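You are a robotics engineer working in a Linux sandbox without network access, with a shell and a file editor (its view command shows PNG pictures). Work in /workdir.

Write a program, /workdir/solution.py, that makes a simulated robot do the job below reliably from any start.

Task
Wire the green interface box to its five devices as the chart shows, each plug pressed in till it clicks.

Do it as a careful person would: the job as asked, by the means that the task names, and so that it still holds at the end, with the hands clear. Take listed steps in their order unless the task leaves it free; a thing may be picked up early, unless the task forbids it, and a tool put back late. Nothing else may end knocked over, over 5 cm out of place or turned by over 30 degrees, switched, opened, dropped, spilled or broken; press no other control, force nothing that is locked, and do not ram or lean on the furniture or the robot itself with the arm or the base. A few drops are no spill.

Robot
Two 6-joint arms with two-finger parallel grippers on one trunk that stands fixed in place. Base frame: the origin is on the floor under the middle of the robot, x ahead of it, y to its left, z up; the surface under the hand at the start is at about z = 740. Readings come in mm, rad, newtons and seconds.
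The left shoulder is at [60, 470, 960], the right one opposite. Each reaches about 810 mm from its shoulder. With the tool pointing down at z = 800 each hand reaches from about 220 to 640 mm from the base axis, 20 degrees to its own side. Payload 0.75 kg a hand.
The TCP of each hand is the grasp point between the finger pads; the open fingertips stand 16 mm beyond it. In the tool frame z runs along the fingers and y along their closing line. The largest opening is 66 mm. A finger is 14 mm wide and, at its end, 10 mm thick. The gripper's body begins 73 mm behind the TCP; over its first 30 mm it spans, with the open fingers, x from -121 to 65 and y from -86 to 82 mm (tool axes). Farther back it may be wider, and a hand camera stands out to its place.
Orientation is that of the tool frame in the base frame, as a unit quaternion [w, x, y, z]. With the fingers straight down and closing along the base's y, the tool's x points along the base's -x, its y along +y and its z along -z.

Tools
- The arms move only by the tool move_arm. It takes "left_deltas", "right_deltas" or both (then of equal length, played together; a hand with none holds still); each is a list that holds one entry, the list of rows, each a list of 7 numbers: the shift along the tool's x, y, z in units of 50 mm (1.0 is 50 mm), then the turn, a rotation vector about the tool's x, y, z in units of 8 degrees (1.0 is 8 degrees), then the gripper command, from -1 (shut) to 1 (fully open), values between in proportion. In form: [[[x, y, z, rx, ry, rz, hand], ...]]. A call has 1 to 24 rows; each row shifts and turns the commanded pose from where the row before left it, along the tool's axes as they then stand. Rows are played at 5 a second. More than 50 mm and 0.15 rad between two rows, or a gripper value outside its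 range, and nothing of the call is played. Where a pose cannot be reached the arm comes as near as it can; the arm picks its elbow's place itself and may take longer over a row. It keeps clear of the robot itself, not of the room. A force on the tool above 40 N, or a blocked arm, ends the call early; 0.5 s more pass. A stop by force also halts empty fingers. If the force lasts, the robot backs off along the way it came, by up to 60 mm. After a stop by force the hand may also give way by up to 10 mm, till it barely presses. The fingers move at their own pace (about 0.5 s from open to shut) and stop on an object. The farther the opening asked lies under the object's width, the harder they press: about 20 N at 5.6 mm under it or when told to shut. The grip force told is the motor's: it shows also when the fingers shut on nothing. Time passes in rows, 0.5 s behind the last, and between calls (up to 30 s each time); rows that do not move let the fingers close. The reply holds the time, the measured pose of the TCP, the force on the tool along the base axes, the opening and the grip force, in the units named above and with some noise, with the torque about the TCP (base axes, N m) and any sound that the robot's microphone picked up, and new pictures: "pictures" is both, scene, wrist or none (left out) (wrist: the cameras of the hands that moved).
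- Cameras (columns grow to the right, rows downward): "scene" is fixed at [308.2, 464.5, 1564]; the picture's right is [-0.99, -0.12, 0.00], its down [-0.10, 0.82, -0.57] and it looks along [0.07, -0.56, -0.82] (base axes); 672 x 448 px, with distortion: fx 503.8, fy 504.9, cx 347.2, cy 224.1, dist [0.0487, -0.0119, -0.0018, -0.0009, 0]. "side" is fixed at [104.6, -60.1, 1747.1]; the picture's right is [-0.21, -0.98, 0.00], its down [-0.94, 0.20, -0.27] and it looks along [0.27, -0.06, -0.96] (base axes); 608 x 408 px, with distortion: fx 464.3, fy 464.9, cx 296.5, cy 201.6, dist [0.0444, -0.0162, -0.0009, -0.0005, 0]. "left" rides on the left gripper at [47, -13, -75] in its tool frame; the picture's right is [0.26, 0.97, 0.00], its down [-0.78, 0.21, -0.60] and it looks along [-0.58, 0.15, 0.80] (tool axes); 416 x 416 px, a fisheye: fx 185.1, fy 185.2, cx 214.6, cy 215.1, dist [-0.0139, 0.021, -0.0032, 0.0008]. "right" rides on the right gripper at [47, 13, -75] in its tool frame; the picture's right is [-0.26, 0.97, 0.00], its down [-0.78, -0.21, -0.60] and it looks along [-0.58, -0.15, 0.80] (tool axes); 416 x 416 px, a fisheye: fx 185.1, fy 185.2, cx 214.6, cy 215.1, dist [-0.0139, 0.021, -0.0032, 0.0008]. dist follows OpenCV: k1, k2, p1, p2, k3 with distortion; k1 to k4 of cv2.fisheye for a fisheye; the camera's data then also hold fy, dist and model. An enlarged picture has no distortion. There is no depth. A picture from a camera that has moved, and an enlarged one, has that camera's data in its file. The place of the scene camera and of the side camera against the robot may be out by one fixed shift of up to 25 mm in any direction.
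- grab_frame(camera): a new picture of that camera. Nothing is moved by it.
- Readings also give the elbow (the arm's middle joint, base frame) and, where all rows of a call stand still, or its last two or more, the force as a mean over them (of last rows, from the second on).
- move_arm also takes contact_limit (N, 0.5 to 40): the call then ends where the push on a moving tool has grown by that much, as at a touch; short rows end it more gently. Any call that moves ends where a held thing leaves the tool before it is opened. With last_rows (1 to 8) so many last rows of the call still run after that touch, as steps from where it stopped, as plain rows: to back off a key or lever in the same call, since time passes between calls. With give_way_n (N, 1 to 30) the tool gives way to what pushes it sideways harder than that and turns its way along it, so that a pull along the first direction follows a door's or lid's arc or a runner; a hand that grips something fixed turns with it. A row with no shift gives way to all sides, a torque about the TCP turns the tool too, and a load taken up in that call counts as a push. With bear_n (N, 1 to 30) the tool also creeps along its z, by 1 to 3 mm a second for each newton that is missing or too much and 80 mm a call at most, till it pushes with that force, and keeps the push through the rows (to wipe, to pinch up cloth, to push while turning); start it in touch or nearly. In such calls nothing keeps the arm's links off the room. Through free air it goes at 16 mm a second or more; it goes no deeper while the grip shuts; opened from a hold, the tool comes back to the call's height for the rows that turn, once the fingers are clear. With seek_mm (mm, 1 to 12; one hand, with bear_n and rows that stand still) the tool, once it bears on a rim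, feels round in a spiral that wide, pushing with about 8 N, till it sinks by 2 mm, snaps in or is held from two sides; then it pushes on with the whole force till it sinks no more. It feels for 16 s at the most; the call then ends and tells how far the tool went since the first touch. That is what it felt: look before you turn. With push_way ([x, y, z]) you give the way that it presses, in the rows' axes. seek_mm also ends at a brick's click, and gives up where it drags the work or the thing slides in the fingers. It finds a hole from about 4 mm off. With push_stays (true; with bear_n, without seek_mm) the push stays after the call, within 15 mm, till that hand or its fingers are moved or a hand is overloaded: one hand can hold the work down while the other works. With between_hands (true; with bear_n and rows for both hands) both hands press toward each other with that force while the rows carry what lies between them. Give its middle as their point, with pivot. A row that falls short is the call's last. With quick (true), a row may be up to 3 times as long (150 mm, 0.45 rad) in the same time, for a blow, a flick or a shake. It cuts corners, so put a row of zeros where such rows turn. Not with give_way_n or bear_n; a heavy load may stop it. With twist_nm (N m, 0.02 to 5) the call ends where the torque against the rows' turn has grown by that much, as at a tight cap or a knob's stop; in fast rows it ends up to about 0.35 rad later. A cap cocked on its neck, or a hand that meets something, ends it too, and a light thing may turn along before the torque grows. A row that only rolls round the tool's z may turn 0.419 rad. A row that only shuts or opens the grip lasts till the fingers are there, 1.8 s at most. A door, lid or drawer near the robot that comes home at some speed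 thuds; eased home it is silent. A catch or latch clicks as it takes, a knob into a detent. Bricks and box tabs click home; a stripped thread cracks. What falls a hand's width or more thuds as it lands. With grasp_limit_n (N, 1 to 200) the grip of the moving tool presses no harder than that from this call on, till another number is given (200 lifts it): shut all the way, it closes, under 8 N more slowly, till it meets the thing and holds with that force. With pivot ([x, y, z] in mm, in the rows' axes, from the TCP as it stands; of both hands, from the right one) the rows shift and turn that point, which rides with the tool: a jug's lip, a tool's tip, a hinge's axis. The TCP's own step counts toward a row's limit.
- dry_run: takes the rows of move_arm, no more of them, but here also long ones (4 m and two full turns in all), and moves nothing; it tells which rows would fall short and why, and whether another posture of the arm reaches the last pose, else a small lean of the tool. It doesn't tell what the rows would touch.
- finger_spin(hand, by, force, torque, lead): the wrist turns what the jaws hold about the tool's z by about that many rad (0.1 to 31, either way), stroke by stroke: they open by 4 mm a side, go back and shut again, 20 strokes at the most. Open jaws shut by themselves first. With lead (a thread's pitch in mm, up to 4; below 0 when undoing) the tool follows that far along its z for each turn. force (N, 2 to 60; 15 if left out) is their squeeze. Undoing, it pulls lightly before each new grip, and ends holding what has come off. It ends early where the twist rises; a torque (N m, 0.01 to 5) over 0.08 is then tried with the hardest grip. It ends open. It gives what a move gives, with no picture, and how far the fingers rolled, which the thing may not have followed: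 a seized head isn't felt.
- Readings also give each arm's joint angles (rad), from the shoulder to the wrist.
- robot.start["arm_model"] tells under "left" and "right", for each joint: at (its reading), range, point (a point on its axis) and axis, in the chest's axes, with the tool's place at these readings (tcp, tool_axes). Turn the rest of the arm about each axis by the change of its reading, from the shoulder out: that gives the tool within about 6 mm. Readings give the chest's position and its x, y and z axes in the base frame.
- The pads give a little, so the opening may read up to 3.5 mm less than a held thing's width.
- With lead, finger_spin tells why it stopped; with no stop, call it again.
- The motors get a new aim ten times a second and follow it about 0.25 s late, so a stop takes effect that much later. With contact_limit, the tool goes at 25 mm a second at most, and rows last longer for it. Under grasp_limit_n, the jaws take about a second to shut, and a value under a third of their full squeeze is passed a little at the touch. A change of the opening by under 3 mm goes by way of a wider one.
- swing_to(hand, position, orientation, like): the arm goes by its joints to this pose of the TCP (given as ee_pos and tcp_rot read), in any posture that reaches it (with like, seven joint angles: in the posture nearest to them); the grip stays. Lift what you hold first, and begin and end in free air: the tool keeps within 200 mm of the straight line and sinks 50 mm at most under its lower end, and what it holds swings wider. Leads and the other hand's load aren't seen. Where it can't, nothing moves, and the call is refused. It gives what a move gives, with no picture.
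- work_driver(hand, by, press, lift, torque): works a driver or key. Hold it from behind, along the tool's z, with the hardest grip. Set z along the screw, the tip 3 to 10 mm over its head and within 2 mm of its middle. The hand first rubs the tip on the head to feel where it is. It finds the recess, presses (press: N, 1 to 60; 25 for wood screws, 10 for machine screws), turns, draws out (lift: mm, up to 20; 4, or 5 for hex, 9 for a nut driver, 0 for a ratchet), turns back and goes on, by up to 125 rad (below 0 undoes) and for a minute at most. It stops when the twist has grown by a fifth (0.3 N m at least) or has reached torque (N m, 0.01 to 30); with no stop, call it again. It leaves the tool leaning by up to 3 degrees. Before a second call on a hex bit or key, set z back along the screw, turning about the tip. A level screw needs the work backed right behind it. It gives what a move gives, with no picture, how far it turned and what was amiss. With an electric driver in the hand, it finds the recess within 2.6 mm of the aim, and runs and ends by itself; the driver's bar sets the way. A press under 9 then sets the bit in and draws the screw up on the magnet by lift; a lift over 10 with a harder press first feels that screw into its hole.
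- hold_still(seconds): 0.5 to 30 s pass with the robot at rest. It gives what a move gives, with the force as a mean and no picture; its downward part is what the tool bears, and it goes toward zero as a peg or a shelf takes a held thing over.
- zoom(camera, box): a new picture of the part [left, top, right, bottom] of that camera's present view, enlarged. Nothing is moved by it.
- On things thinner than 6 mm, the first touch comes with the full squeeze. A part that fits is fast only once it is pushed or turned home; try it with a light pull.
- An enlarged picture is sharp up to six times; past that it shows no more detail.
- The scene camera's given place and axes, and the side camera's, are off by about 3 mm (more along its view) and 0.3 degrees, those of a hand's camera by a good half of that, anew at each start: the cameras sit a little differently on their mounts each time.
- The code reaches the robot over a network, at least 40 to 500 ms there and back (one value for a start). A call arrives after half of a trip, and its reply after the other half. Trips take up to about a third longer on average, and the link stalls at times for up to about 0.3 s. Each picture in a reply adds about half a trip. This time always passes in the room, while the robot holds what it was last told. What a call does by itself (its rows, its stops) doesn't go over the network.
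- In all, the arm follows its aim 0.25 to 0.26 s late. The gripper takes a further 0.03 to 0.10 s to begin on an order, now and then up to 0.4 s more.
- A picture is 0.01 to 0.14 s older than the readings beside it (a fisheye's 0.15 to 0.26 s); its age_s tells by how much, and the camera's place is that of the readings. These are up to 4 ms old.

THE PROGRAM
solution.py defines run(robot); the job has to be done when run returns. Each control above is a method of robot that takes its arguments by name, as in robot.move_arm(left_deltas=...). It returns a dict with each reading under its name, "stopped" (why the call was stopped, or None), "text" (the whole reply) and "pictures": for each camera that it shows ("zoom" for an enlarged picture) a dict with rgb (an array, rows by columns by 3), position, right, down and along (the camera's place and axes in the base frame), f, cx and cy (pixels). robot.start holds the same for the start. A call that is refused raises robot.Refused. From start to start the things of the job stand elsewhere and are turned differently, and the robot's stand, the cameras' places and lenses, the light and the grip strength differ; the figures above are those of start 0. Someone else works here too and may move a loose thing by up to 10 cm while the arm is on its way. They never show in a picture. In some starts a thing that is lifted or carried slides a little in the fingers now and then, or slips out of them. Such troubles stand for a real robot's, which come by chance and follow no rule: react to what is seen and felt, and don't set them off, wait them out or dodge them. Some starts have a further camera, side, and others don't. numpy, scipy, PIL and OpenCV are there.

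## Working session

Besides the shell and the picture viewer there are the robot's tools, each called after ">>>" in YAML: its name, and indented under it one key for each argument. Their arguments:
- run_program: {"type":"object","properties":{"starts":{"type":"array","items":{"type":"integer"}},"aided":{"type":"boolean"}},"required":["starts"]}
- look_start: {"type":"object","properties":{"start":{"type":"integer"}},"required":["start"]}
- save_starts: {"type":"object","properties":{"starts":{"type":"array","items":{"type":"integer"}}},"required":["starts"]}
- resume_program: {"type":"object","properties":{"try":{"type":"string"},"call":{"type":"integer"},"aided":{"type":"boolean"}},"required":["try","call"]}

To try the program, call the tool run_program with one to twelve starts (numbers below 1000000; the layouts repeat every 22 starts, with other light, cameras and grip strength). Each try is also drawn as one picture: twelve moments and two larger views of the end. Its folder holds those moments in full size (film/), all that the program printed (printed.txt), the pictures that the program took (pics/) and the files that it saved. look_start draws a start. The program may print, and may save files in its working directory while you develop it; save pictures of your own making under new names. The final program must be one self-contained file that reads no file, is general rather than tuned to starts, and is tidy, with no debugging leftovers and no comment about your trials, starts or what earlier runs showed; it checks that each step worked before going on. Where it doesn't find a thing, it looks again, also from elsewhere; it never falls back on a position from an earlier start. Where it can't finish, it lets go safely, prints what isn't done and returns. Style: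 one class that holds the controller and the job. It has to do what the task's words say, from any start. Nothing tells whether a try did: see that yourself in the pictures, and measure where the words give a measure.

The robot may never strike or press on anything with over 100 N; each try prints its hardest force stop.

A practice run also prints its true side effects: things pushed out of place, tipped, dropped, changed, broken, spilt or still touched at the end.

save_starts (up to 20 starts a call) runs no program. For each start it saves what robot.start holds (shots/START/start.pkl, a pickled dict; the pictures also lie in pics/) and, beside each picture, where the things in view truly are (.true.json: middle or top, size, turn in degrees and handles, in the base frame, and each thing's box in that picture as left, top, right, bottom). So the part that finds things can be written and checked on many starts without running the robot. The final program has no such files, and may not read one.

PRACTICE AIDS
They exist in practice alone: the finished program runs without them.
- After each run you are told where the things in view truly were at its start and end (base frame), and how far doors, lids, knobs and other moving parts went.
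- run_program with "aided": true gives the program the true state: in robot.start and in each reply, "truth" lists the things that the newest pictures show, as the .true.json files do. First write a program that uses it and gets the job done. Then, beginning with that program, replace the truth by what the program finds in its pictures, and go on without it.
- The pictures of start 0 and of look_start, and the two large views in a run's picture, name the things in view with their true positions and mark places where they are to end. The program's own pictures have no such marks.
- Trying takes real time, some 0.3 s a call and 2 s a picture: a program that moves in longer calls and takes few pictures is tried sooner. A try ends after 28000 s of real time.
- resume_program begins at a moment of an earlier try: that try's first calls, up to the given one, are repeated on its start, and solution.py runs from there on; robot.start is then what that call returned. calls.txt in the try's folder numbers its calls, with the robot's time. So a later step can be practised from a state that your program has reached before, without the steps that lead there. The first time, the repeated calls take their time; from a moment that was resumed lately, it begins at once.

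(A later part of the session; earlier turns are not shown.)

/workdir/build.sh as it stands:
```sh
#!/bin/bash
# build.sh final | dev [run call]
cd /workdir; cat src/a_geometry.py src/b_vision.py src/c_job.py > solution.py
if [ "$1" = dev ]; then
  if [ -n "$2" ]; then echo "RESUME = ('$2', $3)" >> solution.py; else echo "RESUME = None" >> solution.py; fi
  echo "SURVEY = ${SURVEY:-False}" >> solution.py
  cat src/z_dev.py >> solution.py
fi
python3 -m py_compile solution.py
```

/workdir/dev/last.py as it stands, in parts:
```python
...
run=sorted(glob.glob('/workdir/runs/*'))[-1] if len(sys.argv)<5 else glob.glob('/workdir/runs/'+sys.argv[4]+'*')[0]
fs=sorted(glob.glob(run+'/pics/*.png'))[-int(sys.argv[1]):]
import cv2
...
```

>>> run_program:
  starts: [144,145,146,147,148,149,150,151,152,153,137,141]

```text
start 144: the program ran to its end; ended at 1229 s after 651 calls; force stops 0; side effects: none; picture: runs/031_start144/film.png
truly, at the start (base frame, mm): yellow lead middle [393.0, -104.0, 743.0]; yellow plug middle [379.0, 155.0, 747.0], turned -177.0 degrees; yellow plug middle [409.0, -364.0, 747.0], turned 4.0 degrees; blue lead middle [452.0, -59.0, 743.0]; blue plug middle [454.0, 200.0, 747.0], turned 1.0 degrees; blue plug middle [451.0, -319.0, 747.0], turned 2.0 degrees; green lead middle [292.0, 23.0, 743.0]; green plug middle [297.0, 283.0, 747.0], turned 179.0 degrees; green plug middle [288.0, -236.0, 747.0], turned 1.0 degrees; red lead middle [426.0, 37.0, 743.0]; red plug middle [437.0, 296.0, 747.0], turned 176.0 degrees; red plug middle [416.0, -222.0, 747.0], turned -2.0 degrees; black lead middle [338.0, -33.0, 743.0]; black plug middle [344.0, 226.0, 747.0], turned 179.0 degrees; black plug middle [335.0, -293.0,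 747.0], turned -1.0 degrees
truly, at the end (base frame, mm): yellow lead middle [564.0, 176.0, 925.0]; yellow plug middle [543.0, 342.0, 819.0], turned 15.0 degrees; yellow plug middle [553.0, 13.0, 814.0], turned -167.0 degrees; blue lead middle [560.0, 115.0, 927.0]; blue plug middle [543.0, 255.0, 804.0], turned 18.0 degrees; blue plug middle [554.0, -30.0, 814.0], turned -179.0 degrees; green lead middle [563.0, 27.0, 930.0]; green plug middle [544.0, 168.0, 809.0], turned 9.0 degrees; green plug middle [554.0, -118.0, 814.0], turned 171.0 degrees; red lead middle [567.0, -102.0, 920.0]; red plug middle [554.0, 58.0, 814.0], turned -5.0 degrees; red plug middle [544.0, -255.0, 805.0], turned 155.0 degrees; black lead middle [563.0, -220.0, 919.0]; black plug middle [553.0, -74.0, 814.0], turned 59.0 degrees; black plug middle [535.0, -365.0, 791.0], turned 168.0 degrees; thumb nut middle [359.0, 615.0, 749.0], turned -90.0 degrees

start 145: the program ran to its end; ended at 881 s after 655 calls; force stops 0; side effects: none; picture: runs/031_start145/film.png
truly, at the start (base frame, mm): yellow lead middle [368.0, -9.0, 743.0]; yellow plug middle [370.0, 250.0, 747.0], turned 179.0 degrees; yellow plug middle [368.0, -269.0, 747.0], turned 1.0 degrees; blue lead middle [452.0, -59.0, 743.0]; blue plug middle [449.0, 201.0, 747.0], turned 2.0 degrees; blue plug middle [455.0, -318.0, 747.0], turned 2.0 degrees; green lead middle [291.0, 48.0, 743.0]; green plug middle [289.0, 307.0, 747.0], turned -179.0 degrees; green plug middle [259.0, -207.0, 747.0], turned -16.0 degrees; red lead middle [411.0, -46.0, 743.0]; red plug middle [402.0, 213.0, 747.0], turned -180.0 degrees; red plug middle [421.0, -305.0, 747.0], turned 2.0 degrees; black lead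 middle [318.0, -88.0, 743.0]; black plug middle [318.0, 172.0, 747.0], turned -180.0 degrees; black plug middle [318.0, -348.0, 747.0], turned -2.0 degrees
truly, at the end (base frame, mm): yellow lead middle [548.0, 176.0, 928.0]; yellow plug middle [543.0, 342.0, 819.0], turned 4.0 degrees; yellow plug middle [554.0, 14.0, 814.0], turned -179.0 degrees; blue lead middle [557.0, 116.0, 928.0]; blue plug middle [544.0, 255.0, 804.0], turned 6.0 degrees; blue plug middle [554.0, -30.0, 814.0], turned -159.0 degrees; green lead middle [549.0, 26.0, 931.0]; green plug middle [544.0, 169.0, 809.0], turned -12.0 degrees; green plug middle [554.0, -118.0, 814.0], turned -173.0 degrees; red lead middle [553.0, -100.0, 924.0]; red plug middle [554.0, 58.0, 814.0], turned -6.0 degrees; red plug middle [543.0, -255.0, 805.0], turned 179.0 degrees; black lead middle [542.0, -221.0, 922.0]; black plug middle [553.0, -73.0, 814.0], turned -28.0 degrees; black plug middle [534.0, -365.0, 791.0], turned 176.0 degrees; thumb nut middle [359.0, 615.0, 749.0], turned -90.0 degrees

start 146: the program ran to its end; ended at 959 s after 685 calls; force stops 0; side effects: none; picture: runs/031_start146/film.png
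truly, at the start (base frame, mm): yellow lead middle [365.0, 24.0, 743.0]; yellow plug middle [367.0, 284.0, 747.0], turned 179.0 degrees; yellow plug middle [365.0, -236.0, 747.0], turned 2.0 degrees; blue lead middle [419.0, -39.0, 748.0]; blue plug middle [296.0, 175.0, 753.0], turned 48.0 degrees; blue plug middle [444.0, -292.0, 747.0], turned 177.0 degrees; green lead middle [282.0, -6.0, 744.0]; green plug middle [293.0, 252.0, 747.0], turned 179.0 degrees; green plug middle [301.0, -262.0, 747.0], turned 15.0 degrees; red lead middle [433.0, 107.0, 743.0]; red plug middle [445.0, 365.0, 747.0], turned 180.0 degrees; red plug middle [423.0, -151.0, 747.0], turned 5.0 degrees; black lead middle [325.0, 82.0, 744.0]; black plug middle [312.0, 340.0, 747.0], turned -180.0 degrees; black plug middle [320.0, -176.0, 747.0], turned -6.0 degrees; wiring chart middle [721.0, 94.0, 873.0], turned -90.0 degrees
truly, at the end (base frame, mm): yellow lead middle [545.0, 226.0, 927.0]; yellow plug middle [544.0, 392.0, 819.0], turned 27.0 degrees; yellow plug middle [553.0, 64.0, 814.0], turned -163.0 degrees; blue lead middle [552.0, 163.0, 927.0]; blue plug middle [543.0, 305.0, 804.0], turned 115.0 degrees; blue plug middle [553.0, 20.0, 814.0], turned 95.0 degrees; green lead middle [543.0, 75.0, 931.0]; green plug middle [543.0, 218.0, 809.0], turned -9.0 degrees; green plug middle [553.0, -68.0, 814.0], turned -156.0 degrees; red lead middle [552.0, -49.0, 923.0]; red plug middle [553.0, 108.0, 814.0], turned -11.0 degrees; red plug middle [545.0, -205.0, 805.0], turned 170.0 degrees; black lead middle [545.0, -172.0, 922.0]; black plug middle [554.0, -23.0, 814.0], turned -17.0 degrees; black plug middle [534.0, -315.0, 791.0], turned 179.0 degrees; red scrap tray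 middle [344.0, -590.0, 754.0], turned -90.0 degrees

start 147: the program ran to its end; ended at 1780 s after 1244 calls; force stops 0; side effects: none; picture: runs/031_start147/film.png
truly, at the start (base frame, mm): yellow lead middle [364.0, 1.0, 743.0]; yellow plug middle [359.0, 261.0, 747.0], turned -179.0 degrees; yellow plug middle [370.0, -258.0, 747.0], turned 3.0 degrees; blue lead middle [444.0, -66.0, 743.0]; blue plug middle [441.0, 194.0, 747.0], turned 2.0 degrees; blue plug middle [448.0, -325.0, 747.0], turned 2.0 degrees; green lead middle [325.0, -193.0, 743.0]; green plug middle [261.0, 57.0, 747.0], turned 8.0 degrees; green plug middle [379.0, -444.0, 747.0], turned 9.0 degrees; red lead middle [397.0, -74.0, 743.0]; red plug middle [391.0, 185.0, 747.0], turned 10.0 degrees; red plug middle [404.0, -334.0, 747.0], turned 2.0 degrees; black lead middle [303.0, -37.0, 745.0]; black plug middle [267.0, 217.0, 747.0], turned -160.0 degrees; black plug middle [309.0, -295.0, 747.0], turned 5.0 degrees
truly, at the end (base frame, mm): yellow lead middle [546.0, 126.0, 928.0]; yellow plug middle [543.0, 292.0, 819.0], turned 0.0 degrees; yellow plug middle [553.0, -36.0, 814.0], turned -179.0 degrees; blue lead middle [556.0, 65.0, 928.0]; blue plug middle [543.0, 205.0, 804.0], turned 6.0 degrees; blue plug middle [553.0, -80.0, 814.0], turned -174.0 degrees; green lead middle [543.0, -24.0, 931.0]; green plug middle [543.0, 118.0, 809.0], turned 8.0 degrees; green plug middle [553.0, -168.0, 814.0], turned 172.0 degrees; red lead middle [554.0, -149.0, 924.0]; red plug middle [554.0, 8.0, 814.0], turned -16.0 degrees; red plug middle [544.0, -305.0, 805.0], turned 171.0 degrees; black lead middle [505.0, -218.0, 793.0]; black plug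 middle [484.0, 28.0, 748.0], turned 2.0 degrees; black plug middle [535.0, -415.0, 791.0], turned -128.0 degrees; thumb nut middle [359.0, 565.0, 749.0], turned -90.0 degrees
Not done: the black lead is not plugged into port 4

start 148: the program ran to its end; ended at 902 s after 637 calls; force stops 0; side effects: none; picture: runs/031_start148/film.png
truly, at the start (base frame, mm): yellow lead middle [367.0, -8.0, 743.0]; yellow plug middle [366.0, 252.0, 747.0], turned 180.0 degrees; yellow plug middle [369.0, -267.0, 747.0], turned 2.0 degrees; blue lead middle [450.0, 30.0, 743.0]; blue plug middle [448.0, 290.0, 747.0], turned 2.0 degrees; blue plug middle [450.0, -229.0, 747.0], turned 2.0 degrees; green lead middle [287.0, -127.0, 743.0]; green plug middle [292.0, 133.0, 747.0], turned 179.0 degrees; green plug middle [282.0, -386.0, 747.0], turned 7.0 degrees; red lead middle [413.0, -4.0, 743.0]; red plug middle [416.0, 256.0, 747.0], turned 178.0 degrees; red plug middle [411.0, -263.0, 747.0], turned 0.0 degrees; black lead middle [316.0, 81.0, 743.0]; black plug middle [298.0, 340.0, 747.0], turned -176.0 degrees; black plug middle [336.0, -178.0, 747.0], turned 4.0 degrees
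truly, at the end (base frame, mm): yellow lead middle [547.0, 175.0, 927.0]; yellow plug middle [543.0, 342.0, 819.0], turned 27.0 degrees; yellow plug middle [554.0, 14.0, 814.0], turned -180.0 degrees; blue lead middle [556.0, 114.0, 928.0]; blue plug middle [543.0, 255.0, 804.0], turned 18.0 degrees; blue plug middle [554.0, -30.0, 814.0], turned -169.0 degrees; green lead middle [544.0, 25.0, 932.0]; green plug middle [543.0, 168.0, 810.0], turned -2.0 degrees; green plug middle [553.0, -118.0, 814.0], turned 174.0 degrees; red lead middle [555.0, -99.0, 924.0]; red plug middle [554.0, 59.0, 814.0], turned -18.0 degrees; red plug middle [543.0, -254.0, 805.0], turned -178.0 degrees; black lead middle [545.0, -222.0, 922.0]; black plug middle [554.0, -73.0, 814.0], turned -32.0 degrees; black plug middle [534.0, -364.0, 792.0], turned 169.0 degrees; thumb nut middle [359.0, 615.0, 749.0], turned -90.0 degrees

start 149: the program ran to its end; ended at 865 s after 645 calls; force stops 0; side effects: none; picture: runs/031_start149/film.png
truly, at the start (base frame, mm): yellow lead middle [394.0, -128.0, 743.0]; yellow plug middle [376.0, 131.0, 747.0], turned -175.0 degrees; yellow plug middle [416.0, -387.0, 747.0], turned 7.0 degrees; blue lead middle [447.0, -7.0, 743.0]; blue plug middle [444.0, 252.0, 747.0], turned 2.0 degrees; blue plug middle [449.0, -267.0, 747.0], turned 3.0 degrees; green lead middle [303.0, 56.0, 743.0]; green plug middle [329.0, 314.0, 747.0], turned 175.0 degrees; green plug middle [275.0, -203.0, 747.0], turned 5.0 degrees; red lead middle [410.0, 31.0, 743.0]; red plug middle [404.0, 290.0, 747.0], turned 179.0 degrees; red plug middle [425.0, -228.0, 747.0], turned 6.0 degrees; black lead middle [304.0, 68.0, 744.0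]; black plug middle [276.0, 325.0, 747.0], turned -175.0 degrees; black plug middle [336.0, -188.0, 747.0], turned 7.0 degrees; wiring chart middle [795.0, 52.0, 873.0], turned -94.0 degrees
truly, at the end (base frame, mm): yellow lead middle [555.0, 176.0, 927.0]; yellow plug middle [543.0, 342.0, 819.0], turned 20.0 degrees; yellow plug middle [554.0, 14.0, 814.0], turned -168.0 degrees; blue lead middle [544.0, 114.0, 928.0]; blue plug middle [543.0, 255.0, 804.0], turned 17.0 degrees; blue plug middle [554.0, -30.0, 814.0], turned -172.0 degrees; green lead middle [552.0, 26.0, 932.0]; green plug middle [543.0, 168.0, 809.0], turned 0.0 degrees; green plug middle [553.0, -118.0, 815.0], turned -173.0 degrees; red lead middle [550.0, -102.0, 924.0]; red plug middle [554.0, 58.0, 814.0], turned -14.0 degrees; red plug middle [544.0, -255.0, 805.0], turned 174.0 degrees; black lead middle [553.0, -224.0, 921.0]; black plug middle [554.0, -73.0, 814.0], turned -29.0 degrees; black plug middle [535.0, -365.0, 791.0], turned 170.0 degrees; thumb nut middle [359.0, 615.0, 749.0], turned -90.0 degrees

start 150: the program ran to its end; ended at 1151 s after 689 calls; force stops 0; side effects: none; picture: runs/031_start150/film.png
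truly, at the start (base frame, mm): yellow lead middle [372.0, -112.0, 743.0]; yellow plug middle [378.0, 148.0, 747.0], turned 180.0 degrees; yellow plug middle [369.0, -371.0, 747.0], turned 1.0 degrees; blue lead middle [454.0, 16.0, 743.0]; blue plug middle [455.0, 276.0, 747.0], turned 1.0 degrees; blue plug middle [453.0, -243.0, 747.0], turned 1.0 degrees; green lead middle [291.0, -64.0, 743.0]; green plug middle [290.0, 196.0, 747.0], turned 180.0 degrees; green plug middle [292.0, -323.0, 747.0], turned 2.0 degrees; red lead middle [406.0, 17.0, 744.0]; red plug middle [397.0, 275.0, 753.0], turned 138.0 degrees; red plug middle [420.0, -243.0, 747.0], turned 3.0 degrees; black lead middle [366.0, 91.0, 743.0]; black plug middle [410.0, 346.0, 748.0], turned 158.0 degrees; black plug middle [336.0, -166.0, 747.0], turned -9.0 degrees
truly, at the end (base frame, mm): yellow lead middle [545.0, 224.0, 927.0]; yellow plug middle [543.0, 392.0, 819.0], turned 17.0 degrees; yellow plug middle [554.0, 64.0, 814.0], turned -173.0 degrees; blue lead middle [556.0, 166.0, 928.0]; blue plug middle [543.0, 305.0, 805.0], turned 1.0 degrees; blue plug middle [553.0, 20.0, 814.0], turned -154.0 degrees; green lead middle [555.0, 75.0, 931.0]; green plug middle [543.0, 218.0, 809.0], turned -7.0 degrees; green plug middle [554.0, -68.0, 814.0], turned -178.0 degrees; red lead middle [554.0, -50.0, 924.0]; red plug middle [553.0, 108.0, 814.0], turned -11.0 degrees; red plug middle [544.0, -205.0, 805.0], turned -177.0 degrees; black lead middle [547.0, -173.0, 921.0]; black plug middle [554.0, -23.0, 814.0], turned -31.0 degrees; black plug middle [535.0, -315.0, 791.0], turned 175.0 degrees; red scrap tray middle [344.0, -590.0, 754.0], turned -90.0 degrees

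start 151: the program ran to its end; ended at 1035 s after 710 calls; force stops 0; side effects: none; picture: runs/031_start151/film.png
truly, at the start (base frame, mm): yellow lead middle [367.0, 76.0, 743.0]; yellow plug middle [370.0, 335.0, 747.0], turned 179.0 degrees; yellow plug middle [366.0, -184.0, 747.0], turned 1.0 degrees; blue lead middle [444.0, 30.0, 744.0]; blue plug middle [442.0, 290.0, 747.0], turned -178.0 degrees; blue plug middle [445.0, -229.0, 747.0], turned 1.0 degrees; green lead middle [272.0, 112.0, 743.0]; green plug middle [283.0, 372.0, 747.0], turned 177.0 degrees; green plug middle [262.0, -147.0, 747.0], turned -1.0 degrees; red lead middle [427.0, 168.0, 743.0]; red plug middle [429.0, 428.0, 747.0], turned 5.0 degrees; red plug middle [424.0, -91.0, 747.0], turned 0.0 degrees; black lead middle [328.0, 13.0, 743.0]; black plug middle [334.0, 272.0, 747.0], turned 179.0 degrees; black plug middle [325.0, -247.0, 747.0], turned -1.0 degrees
truly, at the end (base frame, mm): yellow lead middle [559.0, 269.0, 925.0]; yellow plug middle [543.0, 442.0, 819.0], turned -26.0 degrees; yellow plug middle [553.0, 115.0, 815.0], turned 169.0 degrees; blue lead middle [565.0, 216.0, 927.0]; blue plug middle [543.0, 354.0, 804.0], turned -5.0 degrees; blue plug middle [554.0, 70.0, 814.0], turned -149.0 degrees; green lead middle [566.0, 128.0, 929.0]; green plug middle [544.0, 268.0, 809.0], turned -1.0 degrees; green plug middle [553.0, -18.0, 814.0], turned -168.0 degrees; red lead middle [557.0, -2.0, 923.0]; red plug middle [553.0, 158.0, 814.0], turned 5.0 degrees; red plug middle [543.0, -155.0, 805.0], turned 168.0 degrees; black lead middle [558.0, -125.0, 920.0]; black plug middle [554.0, 26.0, 814.0], turned -22.0 degrees; black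 plug middle [535.0, -265.0, 791.0], turned -178.0 degrees; red scrap tray middle [344.0, -540.0, 754.0], turned -90.0 degrees

start 152: the program ran to its end; ended at 963 s after 628 calls; force stops 0; side effects: none; picture: runs/031_start152/film.png
truly, at the start (base frame, mm): yellow lead middle [350.0, -94.0, 743.0]; yellow plug middle [364.0, 165.0, 747.0], turned 176.0 degrees; yellow plug middle [336.0, -353.0, 747.0], turned -2.0 degrees; blue lead middle [447.0, -40.0, 743.0]; blue plug middle [447.0, 220.0, 747.0], turned 2.0 degrees; blue plug middle [447.0, -300.0, 747.0], turned 2.0 degrees; green lead middle [282.0, 50.0, 743.0]; green plug middle [290.0, 309.0, 747.0], turned 178.0 degrees; green plug middle [275.0, -210.0, 747.0], turned 0.0 degrees; red lead middle [397.0, 43.0, 743.0]; red plug middle [388.0, 303.0, 747.0], turned 176.0 degrees; red plug middle [406.0, -216.0, 747.0], turned 2.0 degrees; black lead middle [336.0, -10.0, 743.0]; black plug middle [353.0, 249.0, 747.0], turned 177.0 degrees; black plug middle [322.0, -270.0, 747.0], turned -3.0 degrees
truly, at the end (base frame, mm): yellow lead middle [545.0, 175.0, 927.0]; yellow plug middle [543.0, 342.0, 819.0], turned 25.0 degrees; yellow plug middle [553.0, 13.0, 814.0], turned -169.0 degrees; blue lead middle [558.0, 115.0, 928.0]; blue plug middle [544.0, 255.0, 804.0], turned 13.0 degrees; blue plug middle [554.0, -30.0, 814.0], turned -175.0 degrees; green lead middle [554.0, 24.0, 931.0]; green plug middle [544.0, 168.0, 809.0], turned -10.0 degrees; green plug middle [553.0, -118.0, 814.0], turned 174.0 degrees; red lead middle [554.0, -100.0, 924.0]; red plug middle [553.0, 58.0, 814.0], turned -13.0 degrees; red plug middle [543.0, -255.0, 805.0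], turned -176.0 degrees; black lead middle [540.0, -222.0, 922.0]; black plug middle [554.0, -74.0, 814.0], turned -22.0 degrees; black plug middle [534.0, -365.0, 791.0], turned 169.0 degrees; thumb nut middle [359.0, 615.0, 749.0], turned -90.0 degrees

start 153: the program ran to its end; ended at 1071 s after 754 calls; force stops 0; side effects: none; picture: runs/031_start153/film.png
truly, at the start (base frame, mm): yellow lead middle [388.0, -90.0, 744.0]; yellow plug middle [403.0, 168.0, 747.0], turned 173.0 degrees; yellow plug middle [385.0, -350.0, 747.0], turned 0.0 degrees; blue lead middle [427.0, -133.0, 746.0]; blue plug middle [385.0, 122.0, 748.0], turned 12.0 degrees; blue plug middle [439.0, -392.0, 747.0], turned -177.0 degrees; green lead middle [291.0, 64.0, 743.0]; green plug middle [300.0, 323.0, 747.0], turned 178.0 degrees; green plug middle [282.0, -196.0, 747.0], turned 0.0 degrees; red lead middle [415.0, 44.0, 743.0]; red plug middle [436.0, 303.0, 747.0], turned 174.0 degrees; red plug middle [395.0, -214.0, 747.0], turned -4.0 degrees; black lead middle [361.0, 17.0, 743.0]; black plug middle [389.0, 275.0, 747.0], turned 174.0 degrees; black plug middle [341.0, -243.0, 747.0], turned -5.0 degrees; wiring chart middle [742.0, 30.0, 873.0], turned -94.0 degrees
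truly, at the end (base frame, mm): yellow lead middle [548.0, 176.0, 928.0]; yellow plug middle [544.0, 342.0, 819.0], turned -1.0 degrees; yellow plug middle [553.0, 14.0, 814.0], turned -151.0 degrees; blue lead middle [551.0, 113.0, 928.0]; blue plug middle [544.0, 255.0, 805.0], turned 44.0 degrees; blue plug middle [554.0, -30.0, 814.0], turned 144.0 degrees; green lead middle [553.0, 26.0, 931.0]; green plug middle [544.0, 168.0, 809.0], turned 7.0 degrees; green plug middle [553.0, -118.0, 814.0], turned 179.0 degrees; red lead middle [545.0, -99.0, 923.0]; red plug middle [554.0, 58.0, 814.0], turned -6.0 degrees; red plug middle [544.0, -255.0, 805.0], turned -175.0 degrees; black lead middle [552.0, -224.0, 921.0]; black plug middle [554.0, -74.0, 814.0], turned -30.0 degrees; black plug middle [535.0, -365.0, 791.0], turned 171.0 degrees; thumb nut middle [359.0, 615.0, 749.0], turned -90.0 degrees

start 137: the program ran to its end; ended at 1479 s after 847 calls; force stops 0; side effects: none; picture: runs/031_start137/film.png
truly, at the start (base frame, mm): yellow lead middle [331.0, -224.0, 744.0]; yellow plug middle [308.0, 34.0, 747.0], turned -175.0 degrees; yellow plug middle [359.0, -482.0, 747.0], turned 6.0 degrees; blue lead middle [394.0, -152.0, 743.0]; blue plug middle [393.0, 108.0, 747.0], turned -179.0 degrees; blue plug middle [393.0, -412.0, 747.0], turned 0.0 degrees; green lead middle [223.0, -223.0, 743.0]; green plug middle [211.0, 36.0, 747.0], turned -178.0 degrees; green plug middle [235.0, -482.0, 747.0], turned 4.0 degrees; red lead middle [391.0, -57.0, 745.0]; red plug middle [314.0, 184.0, 747.0], turned 20.0 degrees; red plug middle [370.0, -300.0, 747.0], turned 152.0 degrees; black lead middle [325.0, -6.0,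 746.0]; black plug middle [379.0, 247.0, 747.0], turned 175.0 degrees; black plug middle [281.0, -259.0, 747.0], turned -1.0 degrees; wiring chart middle [739.0, -70.0, 873.0], turned -97.0 degrees
truly, at the end (base frame, mm): yellow lead middle [507.0, 77.0, 927.0]; yellow plug middle [494.0, 242.0, 819.0], turned 0.0 degrees; yellow plug middle [503.0, -86.0, 814.0], turned -178.0 degrees; blue lead middle [495.0, 14.0, 928.0]; blue plug middle [494.0, 155.0, 805.0], turned -9.0 degrees; blue plug middle [504.0, -130.0, 814.0], turned -165.0 degrees; green lead middle [494.0, -74.0, 931.0]; green plug middle [494.0, 68.0, 809.0], turned -15.0 degrees; green plug middle [503.0, -218.0, 814.0], turned -171.0 degrees; red lead middle [500.0, -200.0, 923.0]; red plug middle [504.0, -42.0, 814.0], turned 5.0 degrees; red plug middle [494.0, -355.0, 805.0], turned 140.0 degrees; black lead middle [516.0, -318.0, 918.0]; black plug middle [504.0, -174.0, 814.0], turned 47.0 degrees; black plug middle [484.0, -465.0, 791.0], turned 167.0 degrees; thumb nut middle [309.0, 515.0, 749.0], turned -90.0 degrees

start 141: the program ran to its end; ended at 1183 s after 881 calls; force stops 0; side effects: none; picture: runs/031_start141/film.png
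truly, at the start (base frame, mm): yellow lead middle [321.0, -137.0, 743.0]; yellow plug middle [350.0, 118.0, 747.0], turned 156.0 degrees; yellow plug middle [319.0, -397.0, 747.0], turned 173.0 degrees; blue lead middle [397.0, -140.0, 743.0]; blue plug middle [397.0, 120.0, 747.0], turned 2.0 degrees; blue plug middle [397.0, -400.0, 747.0], turned 2.0 degrees; green lead middle [222.0, -121.0, 743.0]; green plug middle [208.0, 138.0, 747.0], turned -177.0 degrees; green plug middle [236.0, -380.0, 747.0], turned 5.0 degrees; red lead middle [355.0, -206.0, 744.0]; red plug middle [350.0, 54.0, 748.0], turned -176.0 degrees; red plug middle [365.0, -466.0, 748.0], turned 2.0 degrees; black lead middle [327.0, -59.0, 746.0]; black plug middle [298.0, 199.0, 748.0], turned -177.0 degrees; black plug middle [339.0, -315.0, 748.0], turned -14.0 degrees; wiring chart middle [696.0, -88.0, 873.0], turned -83.0 degrees
truly, at the end (base frame, mm): yellow lead middle [499.0, 76.0, 927.0]; yellow plug middle [493.0, 242.0, 819.0], turned 4.0 degrees; yellow plug middle [503.0, -86.0, 814.0], turned 180.0 degrees; blue lead middle [511.0, 15.0, 927.0]; blue plug middle [494.0, 155.0, 804.0], turned 0.0 degrees; blue plug middle [503.0, -130.0, 814.0], turned 174.0 degrees; green lead middle [511.0, -74.0, 930.0]; green plug middle [493.0, 68.0, 809.0], turned -1.0 degrees; green plug middle [503.0, -218.0, 814.0], turned 166.0 degrees; red lead middle [491.0, -208.0, 917.0]; red plug middle [504.0, -42.0, 814.0], turned 164.0 degrees; red plug middle [494.0, -355.0, 805.0], turned -23.0 degrees; black lead middle [515.0, -311.0, 915.0]; black plug middle [504.0, -174.0, 814.0], turned 26.0 degrees; black plug middle [484.0, -465.0, 791.0], turned -131.0 degrees; pivot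 cap middle [384.0, 515.0, 748.0], turned -90.0 degrees
```

View /workdir/runs/031_start147/film.png

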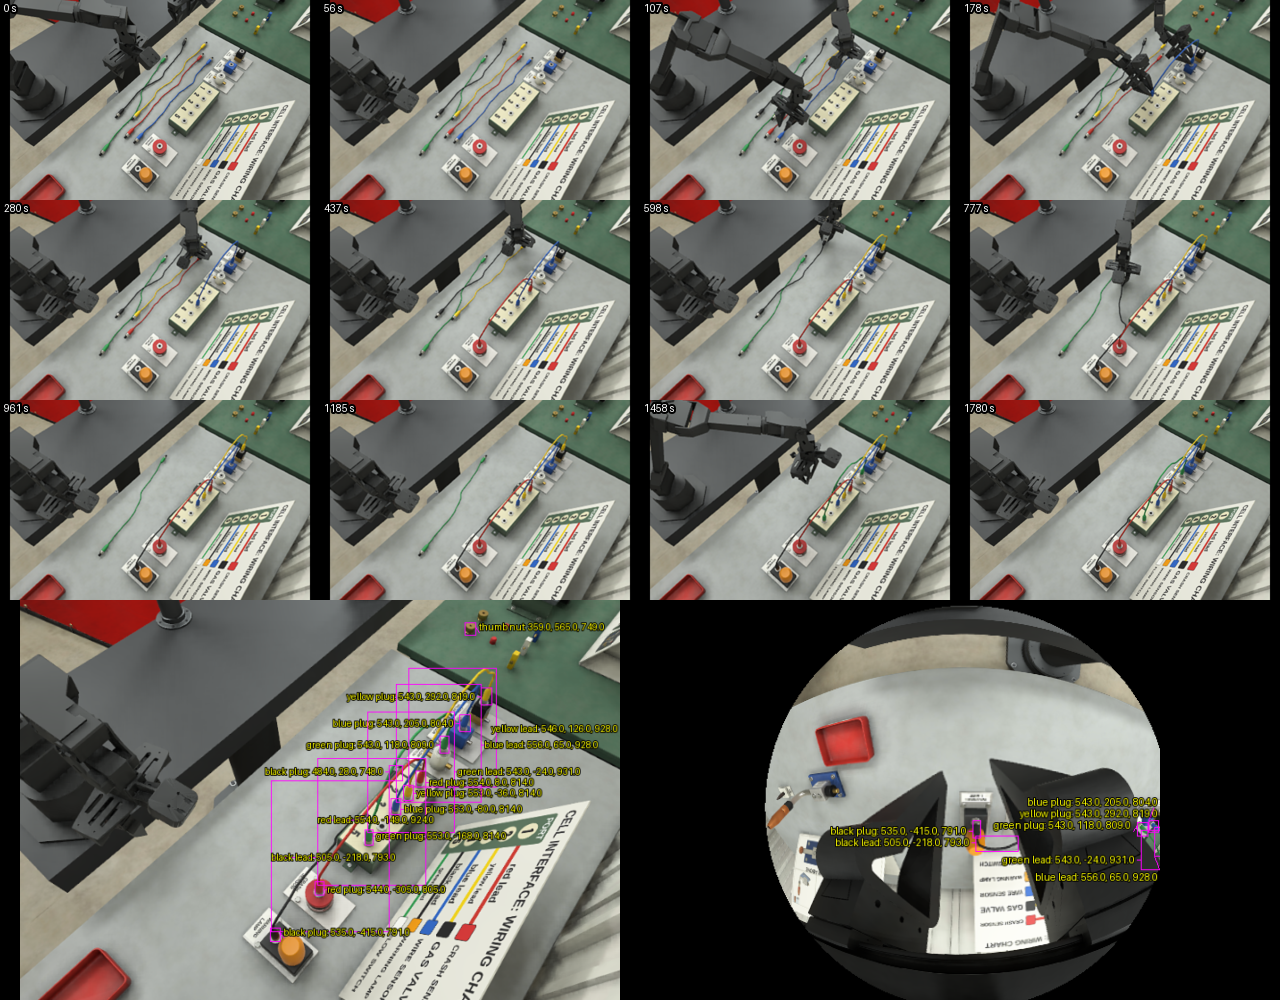

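```bash
cd /workdir; ls runs/031_start147; ls runs/031_start147/pics | wc -l; head -c 1500 runs/031_start147/calls.txt; cat src/z_dev.py; cat dev/v.py dev/show.sh
```

```text
calls.txt
film
film.png
pics
printed.txt
solution.py
618
1 1.6 s swing_to
2 2.8 s hold_still
3 4.2 s swing_to
4 5.4 s hold_still
5 5.6 s grab_frame
6 7.3 s swing_to
7 8.5 s hold_still
8 8.7 s grab_frame
9 10.1 s swing_to
10 11.3 s hold_still
11 11.5 s grab_frame
12 13.1 s swing_to
13 14.3 s hold_still
14 14.4 s grab_frame
15 16.4 s swing_to
16 17.6 s hold_still
17 19.6 s swing_to
18 20.8 s hold_still
19 21.0 s grab_frame
20 22.7 s swing_to
21 23.9 s hold_still
22 24.1 s grab_frame
23 25.5 s swing_to
24 26.7 s hold_still
25 26.9 s grab_frame
26 28.4 s swing_to
27 29.6 s hold_still
28 29.9 s grab_frame
29 45.7 s swing_to
30 46.9 s hold_still
31 47.1 s grab_frame
32 49.8 s swing_to
33 51.0 s hold_still
34 52.6 s swing_to
35 53.8 s hold_still
36 54.0 s grab_frame
37 56.4 s swing_to
38 57.6 s hold_still
39 58.9 s swing_to
40 60.1 s hold_still
41 60.3 s grab_frame
42 64.6 s swing_to
43 65.8 s hold_still
44 66.0 s zoom
45 67.2 s swing_to
46 68.4 s hold_still
47 68.6 s zoom
48 71.1 s swing_to
49 72.3 s hold_still
50 74.5 s swing_to
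51 75.7 s hold_still
52 75.9 s grab_frame
53 76.2 s zoom
54 77.9 s swing_to
55 79.0 s hold_still
56 81.0 s move_arm
57 81.2 s zoom
58 83.4 s move_arm
59 83.6 s zoom
60 85.8 s move_arm
61 87.1 s move_arm
62 88.4 s move_arm
63 89.7 s move_arm
64 91.0 s move_arm
65 92.3 s move_arm
66 93.6 s move_arm
67 95.0 s move_arm
68 96.2 s move_arm
69 97.8 s move_arm
70 99.9 s move_arm
71 100.1 s zoom
72 102.4 s swing_to
73 103.6 s hold_still
74 103.8 s grab_frame
75 104.1 s zoom
76 106.5 s move_arm
77 106.8 s zoom
78 108.9 s 

# ================= development wrapper =================
import pickle as _pk, time as _time, traceback as _tb, os as _os
np.set_printoptions(precision=1, suppress=True, linewidth=200)
_LOG = []; _N = [0, 0]; _OUT = open('dev.txt', 'w')
def say(*a): print(_N[0], *a, file=_OUT, flush=True)
def _wrap(name, show):
    f = globals()[name]
    def g(picture, *a, **k):
        r = f(picture, *a, **k); n = picture.get('n')
        args = [x for x in a if not callable(x)]
        _LOG.append((name, n, args, r, camera_pose(picture))); say('   ', name, f'#{n}', show(args, r)); return r
    globals()[name] = g
_wrap('fit_plug', lambda a, r: f'q{r[2]:.2f} at {r[0]} d{r[0]-a[1]} turn {angle_between(r[1],a[2])/DEG:.1f} pitch {np.arcsin(r[1][2])/DEG:.0f}')
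_wrap('fit_ring', lambda a, r: f'q{r[2]:.2f} at {r[0]} d{r[0]-a[0]} n{r[1][:2]/DEG}')
_wrap('find_socket_again', lambda a, r: ' '.join(str((p-a[1][a[0]])[:2]) for p in r))
_wrap('find_plugs', lambda a, r: ' '.join(f'{c[:3]}{p[0]*100:.0f}({p[1][0]:.0f},{p[1][1]:.0f},{np.arctan2(p[2][1],p[2][0])/DEG:.0f})' for c in r for p in r[c]))
_wrap('find_sockets', lambda a, r: ' '.join(f'{k[0]+k[-1]}{v[0]*100:.0f}({v[1][0]:.0f},{v[1][1]:.0f})' for k, v in r.items()))
_wrap('read_chart', lambda a, r: len(r))
_trace = trace_lead
def trace_lead(pictures, colour, *a):
    r = _trace(pictures, colour, *a); _LOG.append(('trace', pictures[0]['n'], colour, a, r, [(p['n'], camera_pose(p)) for p in pictures])); return r
class Dev(Wiring):
    def call(self, control, **k):
        _N[0] += 1; r = super().call(control, **k)
        for p in r.get('pictures', {}).values(): p['n'] = _N[1]; _N[1] += 1
        hs = [k['hand']] if 'hand' in k else [h for h in SIDE if h + '_deltas' in k]
        extra = [l for l in r['text'].split('\n') if not (l.split(':')[0] in r and l.startswith(('left', 'right', 'chest', 'clock'))) and not l.startswith('stops so far')]
        for h in hs:
            say(control[:4], h[0], 'p', forward(h, self.joints(h))[:3, 3], 'F', np.round(r[h + '_contact_force']).astype(int).tolist(), 'w', r[h + '_gripper_width'], *extra)
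            _LOG.append(('move', _N[0], h, {a: b for a, b in r.items() if a.startswith(h) or a == 'clock'}, self.aim[h].copy()))
        if 'pop' in r['text']: say('NOTE pop')
        if 'thud' in r['text']: say('NOTE thud')
        return r
    def steer(self, goal, pace=15.0, touching=False):
        hand = self.hand; q = self.joints(hand); t = posture_near(hand, goal, q); way = self.way[hand].copy()
        super().steer(goal, pace, touching); q1 = self.joints(hand); tip = self.held[0] if hand in self.holds else np.zeros(3)
        miss = place(self.tool(), tip) - place(goal, tip)
        _LOG.append(('steer', _N[0], hand, q, t, q1, self.command(hand), touching, way, miss)); say('      miss', miss)
    def gauge(self, colour, *a):
        r = super().gauge(colour, *a); ac, hh = self.tip_offset(*r); ax = self.tool()[:3, :3] @ self.held[1]
        say('      GAUGE across', ac[:2], f'h {hh:.1f} tilt', (np.cross(ax, -r[1]) / DEG)[:2], 'held', self.held[0], f'{np.arctan2(self.held[1][2], self.held[1][0])/DEG:.1f}'); return r
    def calibrate(self, p):
        r = super().calibrate(p); say('ZERO', self.zero['left'] / DEG, self.zero['right'] / DEG); return r
    def prepare(self):
        if not RESUME: super().prepare()
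    def save(self):
        _pk.dump({k: v for k, v in self.__dict__.items() if k != 'robot'}, open(f'state_{_N[0]}.pkl', 'wb')); _pk.dump(_LOG, open('log.pkl', 'wb'))
    def next_lead(self, colours):
        self.save(); say('CONNECT', f"t={self.state['clock']:.0f}")
        try: c = super().next_lead(colours)
        except RuntimeError as e: say('SETBACK', e); raise
        say('LEAD', c); _LOG.append(('courses', _N[0], dict(self.courses), dict(self.loose)))
        if SURVEY: raise KeyboardInterrupt
        return c
    def hidden_length(self, colour):
        r = super().hidden_length(colour)
        if r: say('HIDDEN', f'{colour[:3]}{r:.0f}')
        return r
    def sink(self, *a):
        r = super().sink(*a); say('SANK', f'{r:.1f}'); return r
    def study_chart(self):
        super().study_chart(); say('CHART', self.leads)
        if [c[:3] + p[-1] + d[0] for c, (p, d) in self.leads.items()] != ['red1c', 'yel2g', 'blu3w', 'bla4w', 'gre5f']: say('NOTE wrong chart')
    def connect(self, colour):
        try: return super().connect(colour)
        except RuntimeError as e: say('SETBACK', e); raise
    def check_plugs(self, *a):
        self.save(); say('CONNECT check'); return super().check_plugs(*a)
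    def pick(self, hand, colour, plug, grasp):
        say('PICK', hand, colour, plug[1][:2], f'{np.arctan2(plug[2][1], plug[2][0])/DEG:.0f}', 'cost %.1f' % grasp[0], grasp[2]); super().pick(hand, colour, plug, grasp)
        say('PICKED', self.held[0], f'{np.arctan2(self.held[1][2], self.held[1][0])/DEG:.1f}', 'w', self.state[hand + '_gripper_width'])
    def measure_lying(self, colour, tip, direction, spread):
        if spread[0] == 2 and self.misses[-1] is not getattr(self, 'said', None):
            self.said = self.misses[-1]; say('STYLE', 't%.0fl%.0fs%.0f' % tuple(np.array(self.misses[-1][2]) / DEG))
        return super().measure_lying(colour, tip, direction, spread)
    def press(self, *a):
        super().press(*a); say('PRESSED', self.latched)
    def lay_down(self, *a, **k):
        say('LAY', self.hand, *a, k)
        try: super().lay_down(*a, **k)
        except RuntimeError as e: say('NOTE', e); raise
    def insert(self, hand, colour, name, yaw):
        say('INSERT', hand, f'{yaw/DEG:.0f}', name)
        try: super().insert(hand, colour, name, yaw)
        except RuntimeError as e: say('SETBACK', e); raise
        say('SEATED', name, 'bias', self.bias[self.hand][-1:])
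def run(robot):
    t0 = _time.time()
    if RESUME:
        w = Dev.__new__(Dev); w.robot = robot; w.phantoms = []; w.__dict__.update(_pk.load(open(f'/workdir/runs/{RESUME[0]}/state_{RESUME[1]}.pkl', 'rb'))); _N[0] = RESUME[1]
    else: w = Dev(robot)
    try:
        w.work()
    except KeyboardInterrupt: pass
    except Exception as e:
        say('CRASH', _tb.format_exc()); print('FAILED', repr(e)[:150])
    finally:
        _pk.dump(_LOG, open('log.pkl', 'wb')); print(len(w.plugged), 'plugged; setbacks', sum(w.setbacks.values()), f'real {_time.time()-t0:.0f}s')
# v.py cols size marks run n1 n2 ... [run n ...]
from sol import *; import sys
ims=[];lab=[]
for a in sys.argv[4:]:
    if '_' in a: r=Run(a.replace('_','_start')); continue
    im=r.show(int(a),int(sys.argv[3]),1); k=int(sys.argv[2])/im.shape[1]; ims.append(r.show(int(a),int(sys.argv[3]),k)); lab.append(a)
mont(ims,int(sys.argv[1]),'/workdir/out/a.png',1,lab)
#!/bin/bash
# show.sh run a b [width] [exclude]
awk -v a=$2 -v b=$3 '$1>=a && $1<=b' /workdir/runs/${1/_/_start}/dev.txt | grep -v -E "${5:-xxxx}" | sed 's/  */ /g; s/the readings are from.*//' | cut -c1-${4:-130}
```

```bash
cd /workdir; ./build.sh dev; awk '$2>560 && $2<900' runs/031_start147/calls.txt | awk '{printf "%s:%s:%s ", $1,$2,substr($4,1,4)} END {print ""}'; ls runs/031_start147/film; ls runs/031_start147/pics | sed -n 1,6p
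```

```text
397:561.3:swin 398:562.5:hold 399:564.1:swin 400:565.3:hold 401:565.5:grab 402:568.3:swin 403:569.5:hold 404:570.8:swin 405:572.0:hold 406:572.2:grab 407:575.0:swin 408:576.2:hold 409:576.4:zoom 410:577.6:swin 411:578.8:hold 412:579.0:zoom 413:586.9:swin 414:588.0:hold 415:589.6:swin 416:590.8:hold 417:591.0:grab 418:591.4:zoom 419:593.8:move 420:594.0:zoom 421:596.2:move 422:596.4:zoom 423:598.3:move 424:599.6:move 425:601.0:move 426:602.3:move 427:603.8:move 428:605.1:move 429:606.6:move 430:607.9:move 431:609.4:move 432:611.5:move 433:611.7:zoom 434:614.0:swin 435:615.2:hold 436:615.4:grab 437:615.9:zoom 438:618.3:move 439:618.6:zoom 440:620.8:move 441:621.0:zoom 442:623.2:move 443:624.5:move 444:625.8:move 445:627.1:move 446:628.4:move 447:629.9:move 448:632.1:move 449:632.3:zoom 450:643.7:move 451:649.2:move 452:654.7:move 453:660.2:move 454:664.1:move 455:664.4:grab 456:664.8:zoom 457:666.8:move 458:667.0:zoom 459:669.2:move 460:669.4:zoom 461:671.5:move 462:671.7:zoom 463:673.6:move 464:673.9:zoom 465:675.8:move 466:676.0:zoom 467:677.9:move 468:678.1:zoom 469:680.3:move 470:681.6:move 471:683.0:move 472:684.3:move 473:684.5:zoom 474:686.4:move 475:688.1:move 476:688.2:zoom 477:690.4:move 478:690.6:zoom 479:693.0:move 480:693.2:zoom 481:695.2:move 482:695.4:zoom 483:698.2:move 484:699.5:move 485:700.8:move 486:702.1:move 487:702.3:zoom 488:704.2:move 489:706.0:move 490:706.2:zoom 491:707.9:move 492:708.1:zoom 493:710.2:move 494:710.4:zoom 495:712.2:move 496:712.4:zoom 497:714.9:move 498:716.2:move 499:717.5:move 500:718.9:move 501:719.0:zoom 502:720.9:move 503:722.6:move 504:722.8:zoom 505:725.1:move 506:725.4:zoom 507:727.6:move 508:727.8:zoom 509:730.0:move 510:730.1:zoom 511:732.3:move 512:732.5:zoom 513:735.0:move 514:736.5:move 515:737.8:move 516:739.1:move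 517:739.3:zoom 518:741.4:move 519:742.7:move 520:742.9:zoom 521:745.0:move 522:746.3:move 523:747.6:move 524:748.9:move 525:749.1:zoom 526:751.0:move 527:752.5:move 528:754.5:move 529:756.6:move 530:759.3:swin 531:760.5:hold 532:761.9:move 533:763.2:move 534:764.9:move 535:766.5:move 536:768.0:move 537:769.3:move 538:770.6:move 539:772.1:move 540:773.6:move 541:775.1:move 542:776.4:move 543:777.8:move 544:779.0:move 545:780.5:move 546:782.0:move 547:783.4:move 548:785.4:move 549:787.3:move 550:789.6:move 551:792.0:swin 552:793.2:hold 553:794.9:swin 554:796.0:hold 555:796.2:grab 556:798.9:swin 557:800.1:hold 558:801.6:swin 559:802.8:hold 560:803.0:grab 561:805.1:swin 562:806.4:hold 563:808.5:swin 564:809.7:hold 565:809.9:grab 566:813.1:swin 567:814.3:hold 568:816.0:swin 569:817.2:hold 570:817.4:grab 571:819.8:swin 572:821.0:hold 573:822.1:swin 574:823.3:hold 575:823.5:grab 576:825.6:swin 577:826.8:hold 578:828.0:swin 579:829.1:hold 580:829.3:grab 581:831.2:swin 582:832.3:hold 583:834.0:swin 584:835.2:hold 585:835.4:grab 586:837.6:swin 587:838.8:hold 588:840.2:swin 589:841.4:hold 590:841.5:grab 591:843.5:swin 592:844.7:hold 593:847.3:swin 594:848.5:hold 595:848.7:grab 596:851.6:swin 597:852.8:hold 598:854.7:swin 599:855.9:hold 600:856.1:grab 601:862.7:move 602:864.0:move 603:865.8:swin 604:867.0:hold 605:868.6:swin 606:869.8:hold 607:870.0:grab 608:872.6:swin 609:873.8:hold 610:875.2:swin 611:876.4:hold 612:876.6:grab 613:878.9:swin 614:880.1:hold 615:882.3:swin 616:883.5:hold 617:883.7:grab 618:886.6:swin 619:887.8:hold 620:889.5:swin 621:890.7:hold 622:890.9:grab 623:893.5:swin 624:894.7:hold 625:895.9:swin 626:897.1:hold 627:897.3:grab 628:899.3:swin 
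00_0s.png
01_56s.png
02_107s.png
03_178s.png
04_280s.png
05_437s.png
06_598s.png
07_777s.png
08_961s.png
09_1185s.png
10_1458s.png
11_1780s.png
000_left.json
000_left.png
000_right.json
000_right.png
000_scene.json
000_scene.png
```

>>> run_program:
  starts: [147]

```text
start 147: the program ran to its end; ended at 1003 s after 686 calls; force stops 0; side effects: none; picture: runs/032_start147/film.png
truly, at the start (base frame, mm): yellow lead middle [364.0, 1.0, 743.0]; yellow plug middle [359.0, 261.0, 747.0], turned -179.0 degrees; yellow plug middle [370.0, -258.0, 747.0], turned 3.0 degrees; blue lead middle [444.0, -66.0, 743.0]; blue plug middle [441.0, 194.0, 747.0], turned 2.0 degrees; blue plug middle [448.0, -325.0, 747.0], turned 2.0 degrees; green lead middle [325.0, -193.0, 743.0]; green plug middle [261.0, 57.0, 747.0], turned 8.0 degrees; green plug middle [379.0, -444.0, 747.0], turned 9.0 degrees; red lead middle [397.0, -74.0, 743.0]; red plug middle [391.0, 185.0, 747.0], turned 10.0 degrees; red plug middle [404.0, -334.0, 747.0], turned 2.0 degrees; black lead middle [303.0, -37.0, 745.0]; black plug middle [267.0, 217.0, 747.0], turned -160.0 degrees; black plug middle [309.0, -295.0, 747.0], turned 5.0 degrees
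truly, at the end (base frame, mm): yellow lead middle [550.0, 125.0, 927.0]; yellow plug middle [543.0, 292.0, 819.0], turned 1.0 degrees; yellow plug middle [553.0, -37.0, 814.0], turned 177.0 degrees; blue lead middle [563.0, 65.0, 927.0]; blue plug middle [543.0, 205.0, 804.0], turned -3.0 degrees; blue plug middle [553.0, -80.0, 814.0], turned -167.0 degrees; green lead middle [546.0, -25.0, 931.0]; green plug middle [543.0, 118.0, 809.0], turned -6.0 degrees; green plug middle [553.0, -168.0, 814.0], turned 179.0 degrees; red lead middle [568.0, -149.0, 921.0]; red plug middle [553.0, 8.0, 814.0], turned -12.0 degrees; red plug middle [544.0, -305.0, 806.0], turned 172.0 degrees; black lead middle [564.0, -268.0, 918.0]; black plug middle [553.0, -124.0, 814.0], turned 55.0 degrees; black plug middle [535.0, -415.0, 791.0], turned 168.0 degrees; thumb nut middle [359.0, 565.0, 749.0], turned -90.0 degrees
10 plugged; setbacks 0 real 1766s
```

```bash
cd /workdir; cat dev/mont.py; cat > dev/pc.py <<'E'
# pc.py run cols size call1 call2 ... : pictures of a run by call number
import sys,glob,cv2,numpy as np
d='/workdir/runs/'+sys.argv[1].replace('_','_start')
calls=[l.split() for l in open(d+'/calls.txt')]
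shots=[int(c[0]) for c in calls if c[3] in('grab_frame','zoom')]
files=[f for f in sorted(glob.glob(d+'/pics/*.png'),key=lambda f:int(f.split('/')[-1].split('_')[0])) if not f.split('/')[-1].startswith('000')]
print(len(shots),len(files))
cols,size=int(sys.argv[2]),int(sys.argv[3]); ims=[]
for c in map(int,sys.argv[4:]):
    f=files[shots.index(c)]; im=cv2.resize(cv2.imread(f),(size,size),interpolation=cv2.INTER_CUBIC); print(c,f.split('/')[-1])
    cv2.putText(im,str(c),(4,16),0,0.55,(0,255,255),1); ims.append(im)
while len(ims)%cols: ims.append(np.zeros_like(ims[0]))
cv2.imwrite('/workdir/out/a.png',np.vstack([np.hstack(ims[i:i+cols]) for i in range(0,len(ims),cols)]))
E
python3 dev/pc.py 031_147 3 416 555 560 565 570 575 580; python3 dev/s.py 032; python3 dev/s.py 029_start63815
```

```text
import cv2,numpy as np,sys
def mont(ims,cols,out,scale=1,labels=None):
    ims=[cv2.imread(i) if isinstance(i,str) else i for i in ims]
    ims=[cv2.resize(i,None,fx=scale,fy=scale,interpolation=cv2.INTER_CUBIC if scale>1 else cv2.INTER_AREA) if scale!=1 else i.copy() for i in ims]
    h=max(i.shape[0] for i in ims);w=max(i.shape[1] for i in ims)
    rows=(len(ims)+cols-1)//cols
    M=np.zeros((rows*h,cols*w,3),np.uint8)
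    for k,i in enumerate(ims):
        if labels: cv2.putText(i,str(labels[k]),(4,16),0,0.55,(255,0,255),2)
        M[k//cols*h:k//cols*h+i.shape[0],k%cols*w:k%cols*w+i.shape[1]]=i
    cv2.imwrite(out,M)
if __name__=='__main__':
    import os
    mont(sys.argv[4:],int(sys.argv[2]),sys.argv[1],float(sys.argv[3]),[os.path.basename(s)[:-4] for s in sys.argv[4:]])
305 305
555 606_left.png
560 611_right.png
565 616_left.png
570 621_right.png
575 627_left.png
580 632_right.png
== 032_start147
31 gre7 blue l(445,217,90) h29,27,28 r(448,-354,-90) h28,28,28 >wire+ >p3+
150 gre7 red l(396,209,90) h27,29,28 r(404,-363,-90) h28,29,29 >p1+ >crash+
274 gre7 yellow l(364,286,90) h29,26,28 r(370,-288,-90) h29,33,28 >gas+ >p2+
390 gre8 black l(263,240,112)t-9l8 h35,7,-8 r(312,-324,-90) h28,29,29 >warning+ LAY
491 black r(318,-37,135) h28,29,30 >p4+
550 green l(257,76,105)t21 h31,24,23 r(382,-477,-83) h28,29,29 >flow+ >p5+
664 check
== 029_start63815
31 gre7 blue l(445,218,90) h28,27,29 r(448,-356,-90) h28,25,28 >wire+ >p3+
151 gre6 red l(396,209,90) h28,27,29 r(404,-364,-90) h28,26,29 >p1+ >crash+
276 gre8 yellow l(364,286,90) h29,27,28 r(370,-289,-90) h28,30,29 >gas+ >p2+
389 gre8 black l(263,241,112)t-9l8 h33,8,-8 r(314,-324,-83) h30,26,29 >warning+ LAY
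487 black r(475,44,90)s-50 !something bars way to black plug
526 black r(475,44,90)l-8s-50 h16,22,29 !sits badly in right hand LAY
588 black r(475,42,90)l-8s-17 h29,28,28 >p4+
660 green l(262,78,98)t21 h30,24,23 r(383,-480,-83) h28,25,29 >flow+ >p5+
771 check
```

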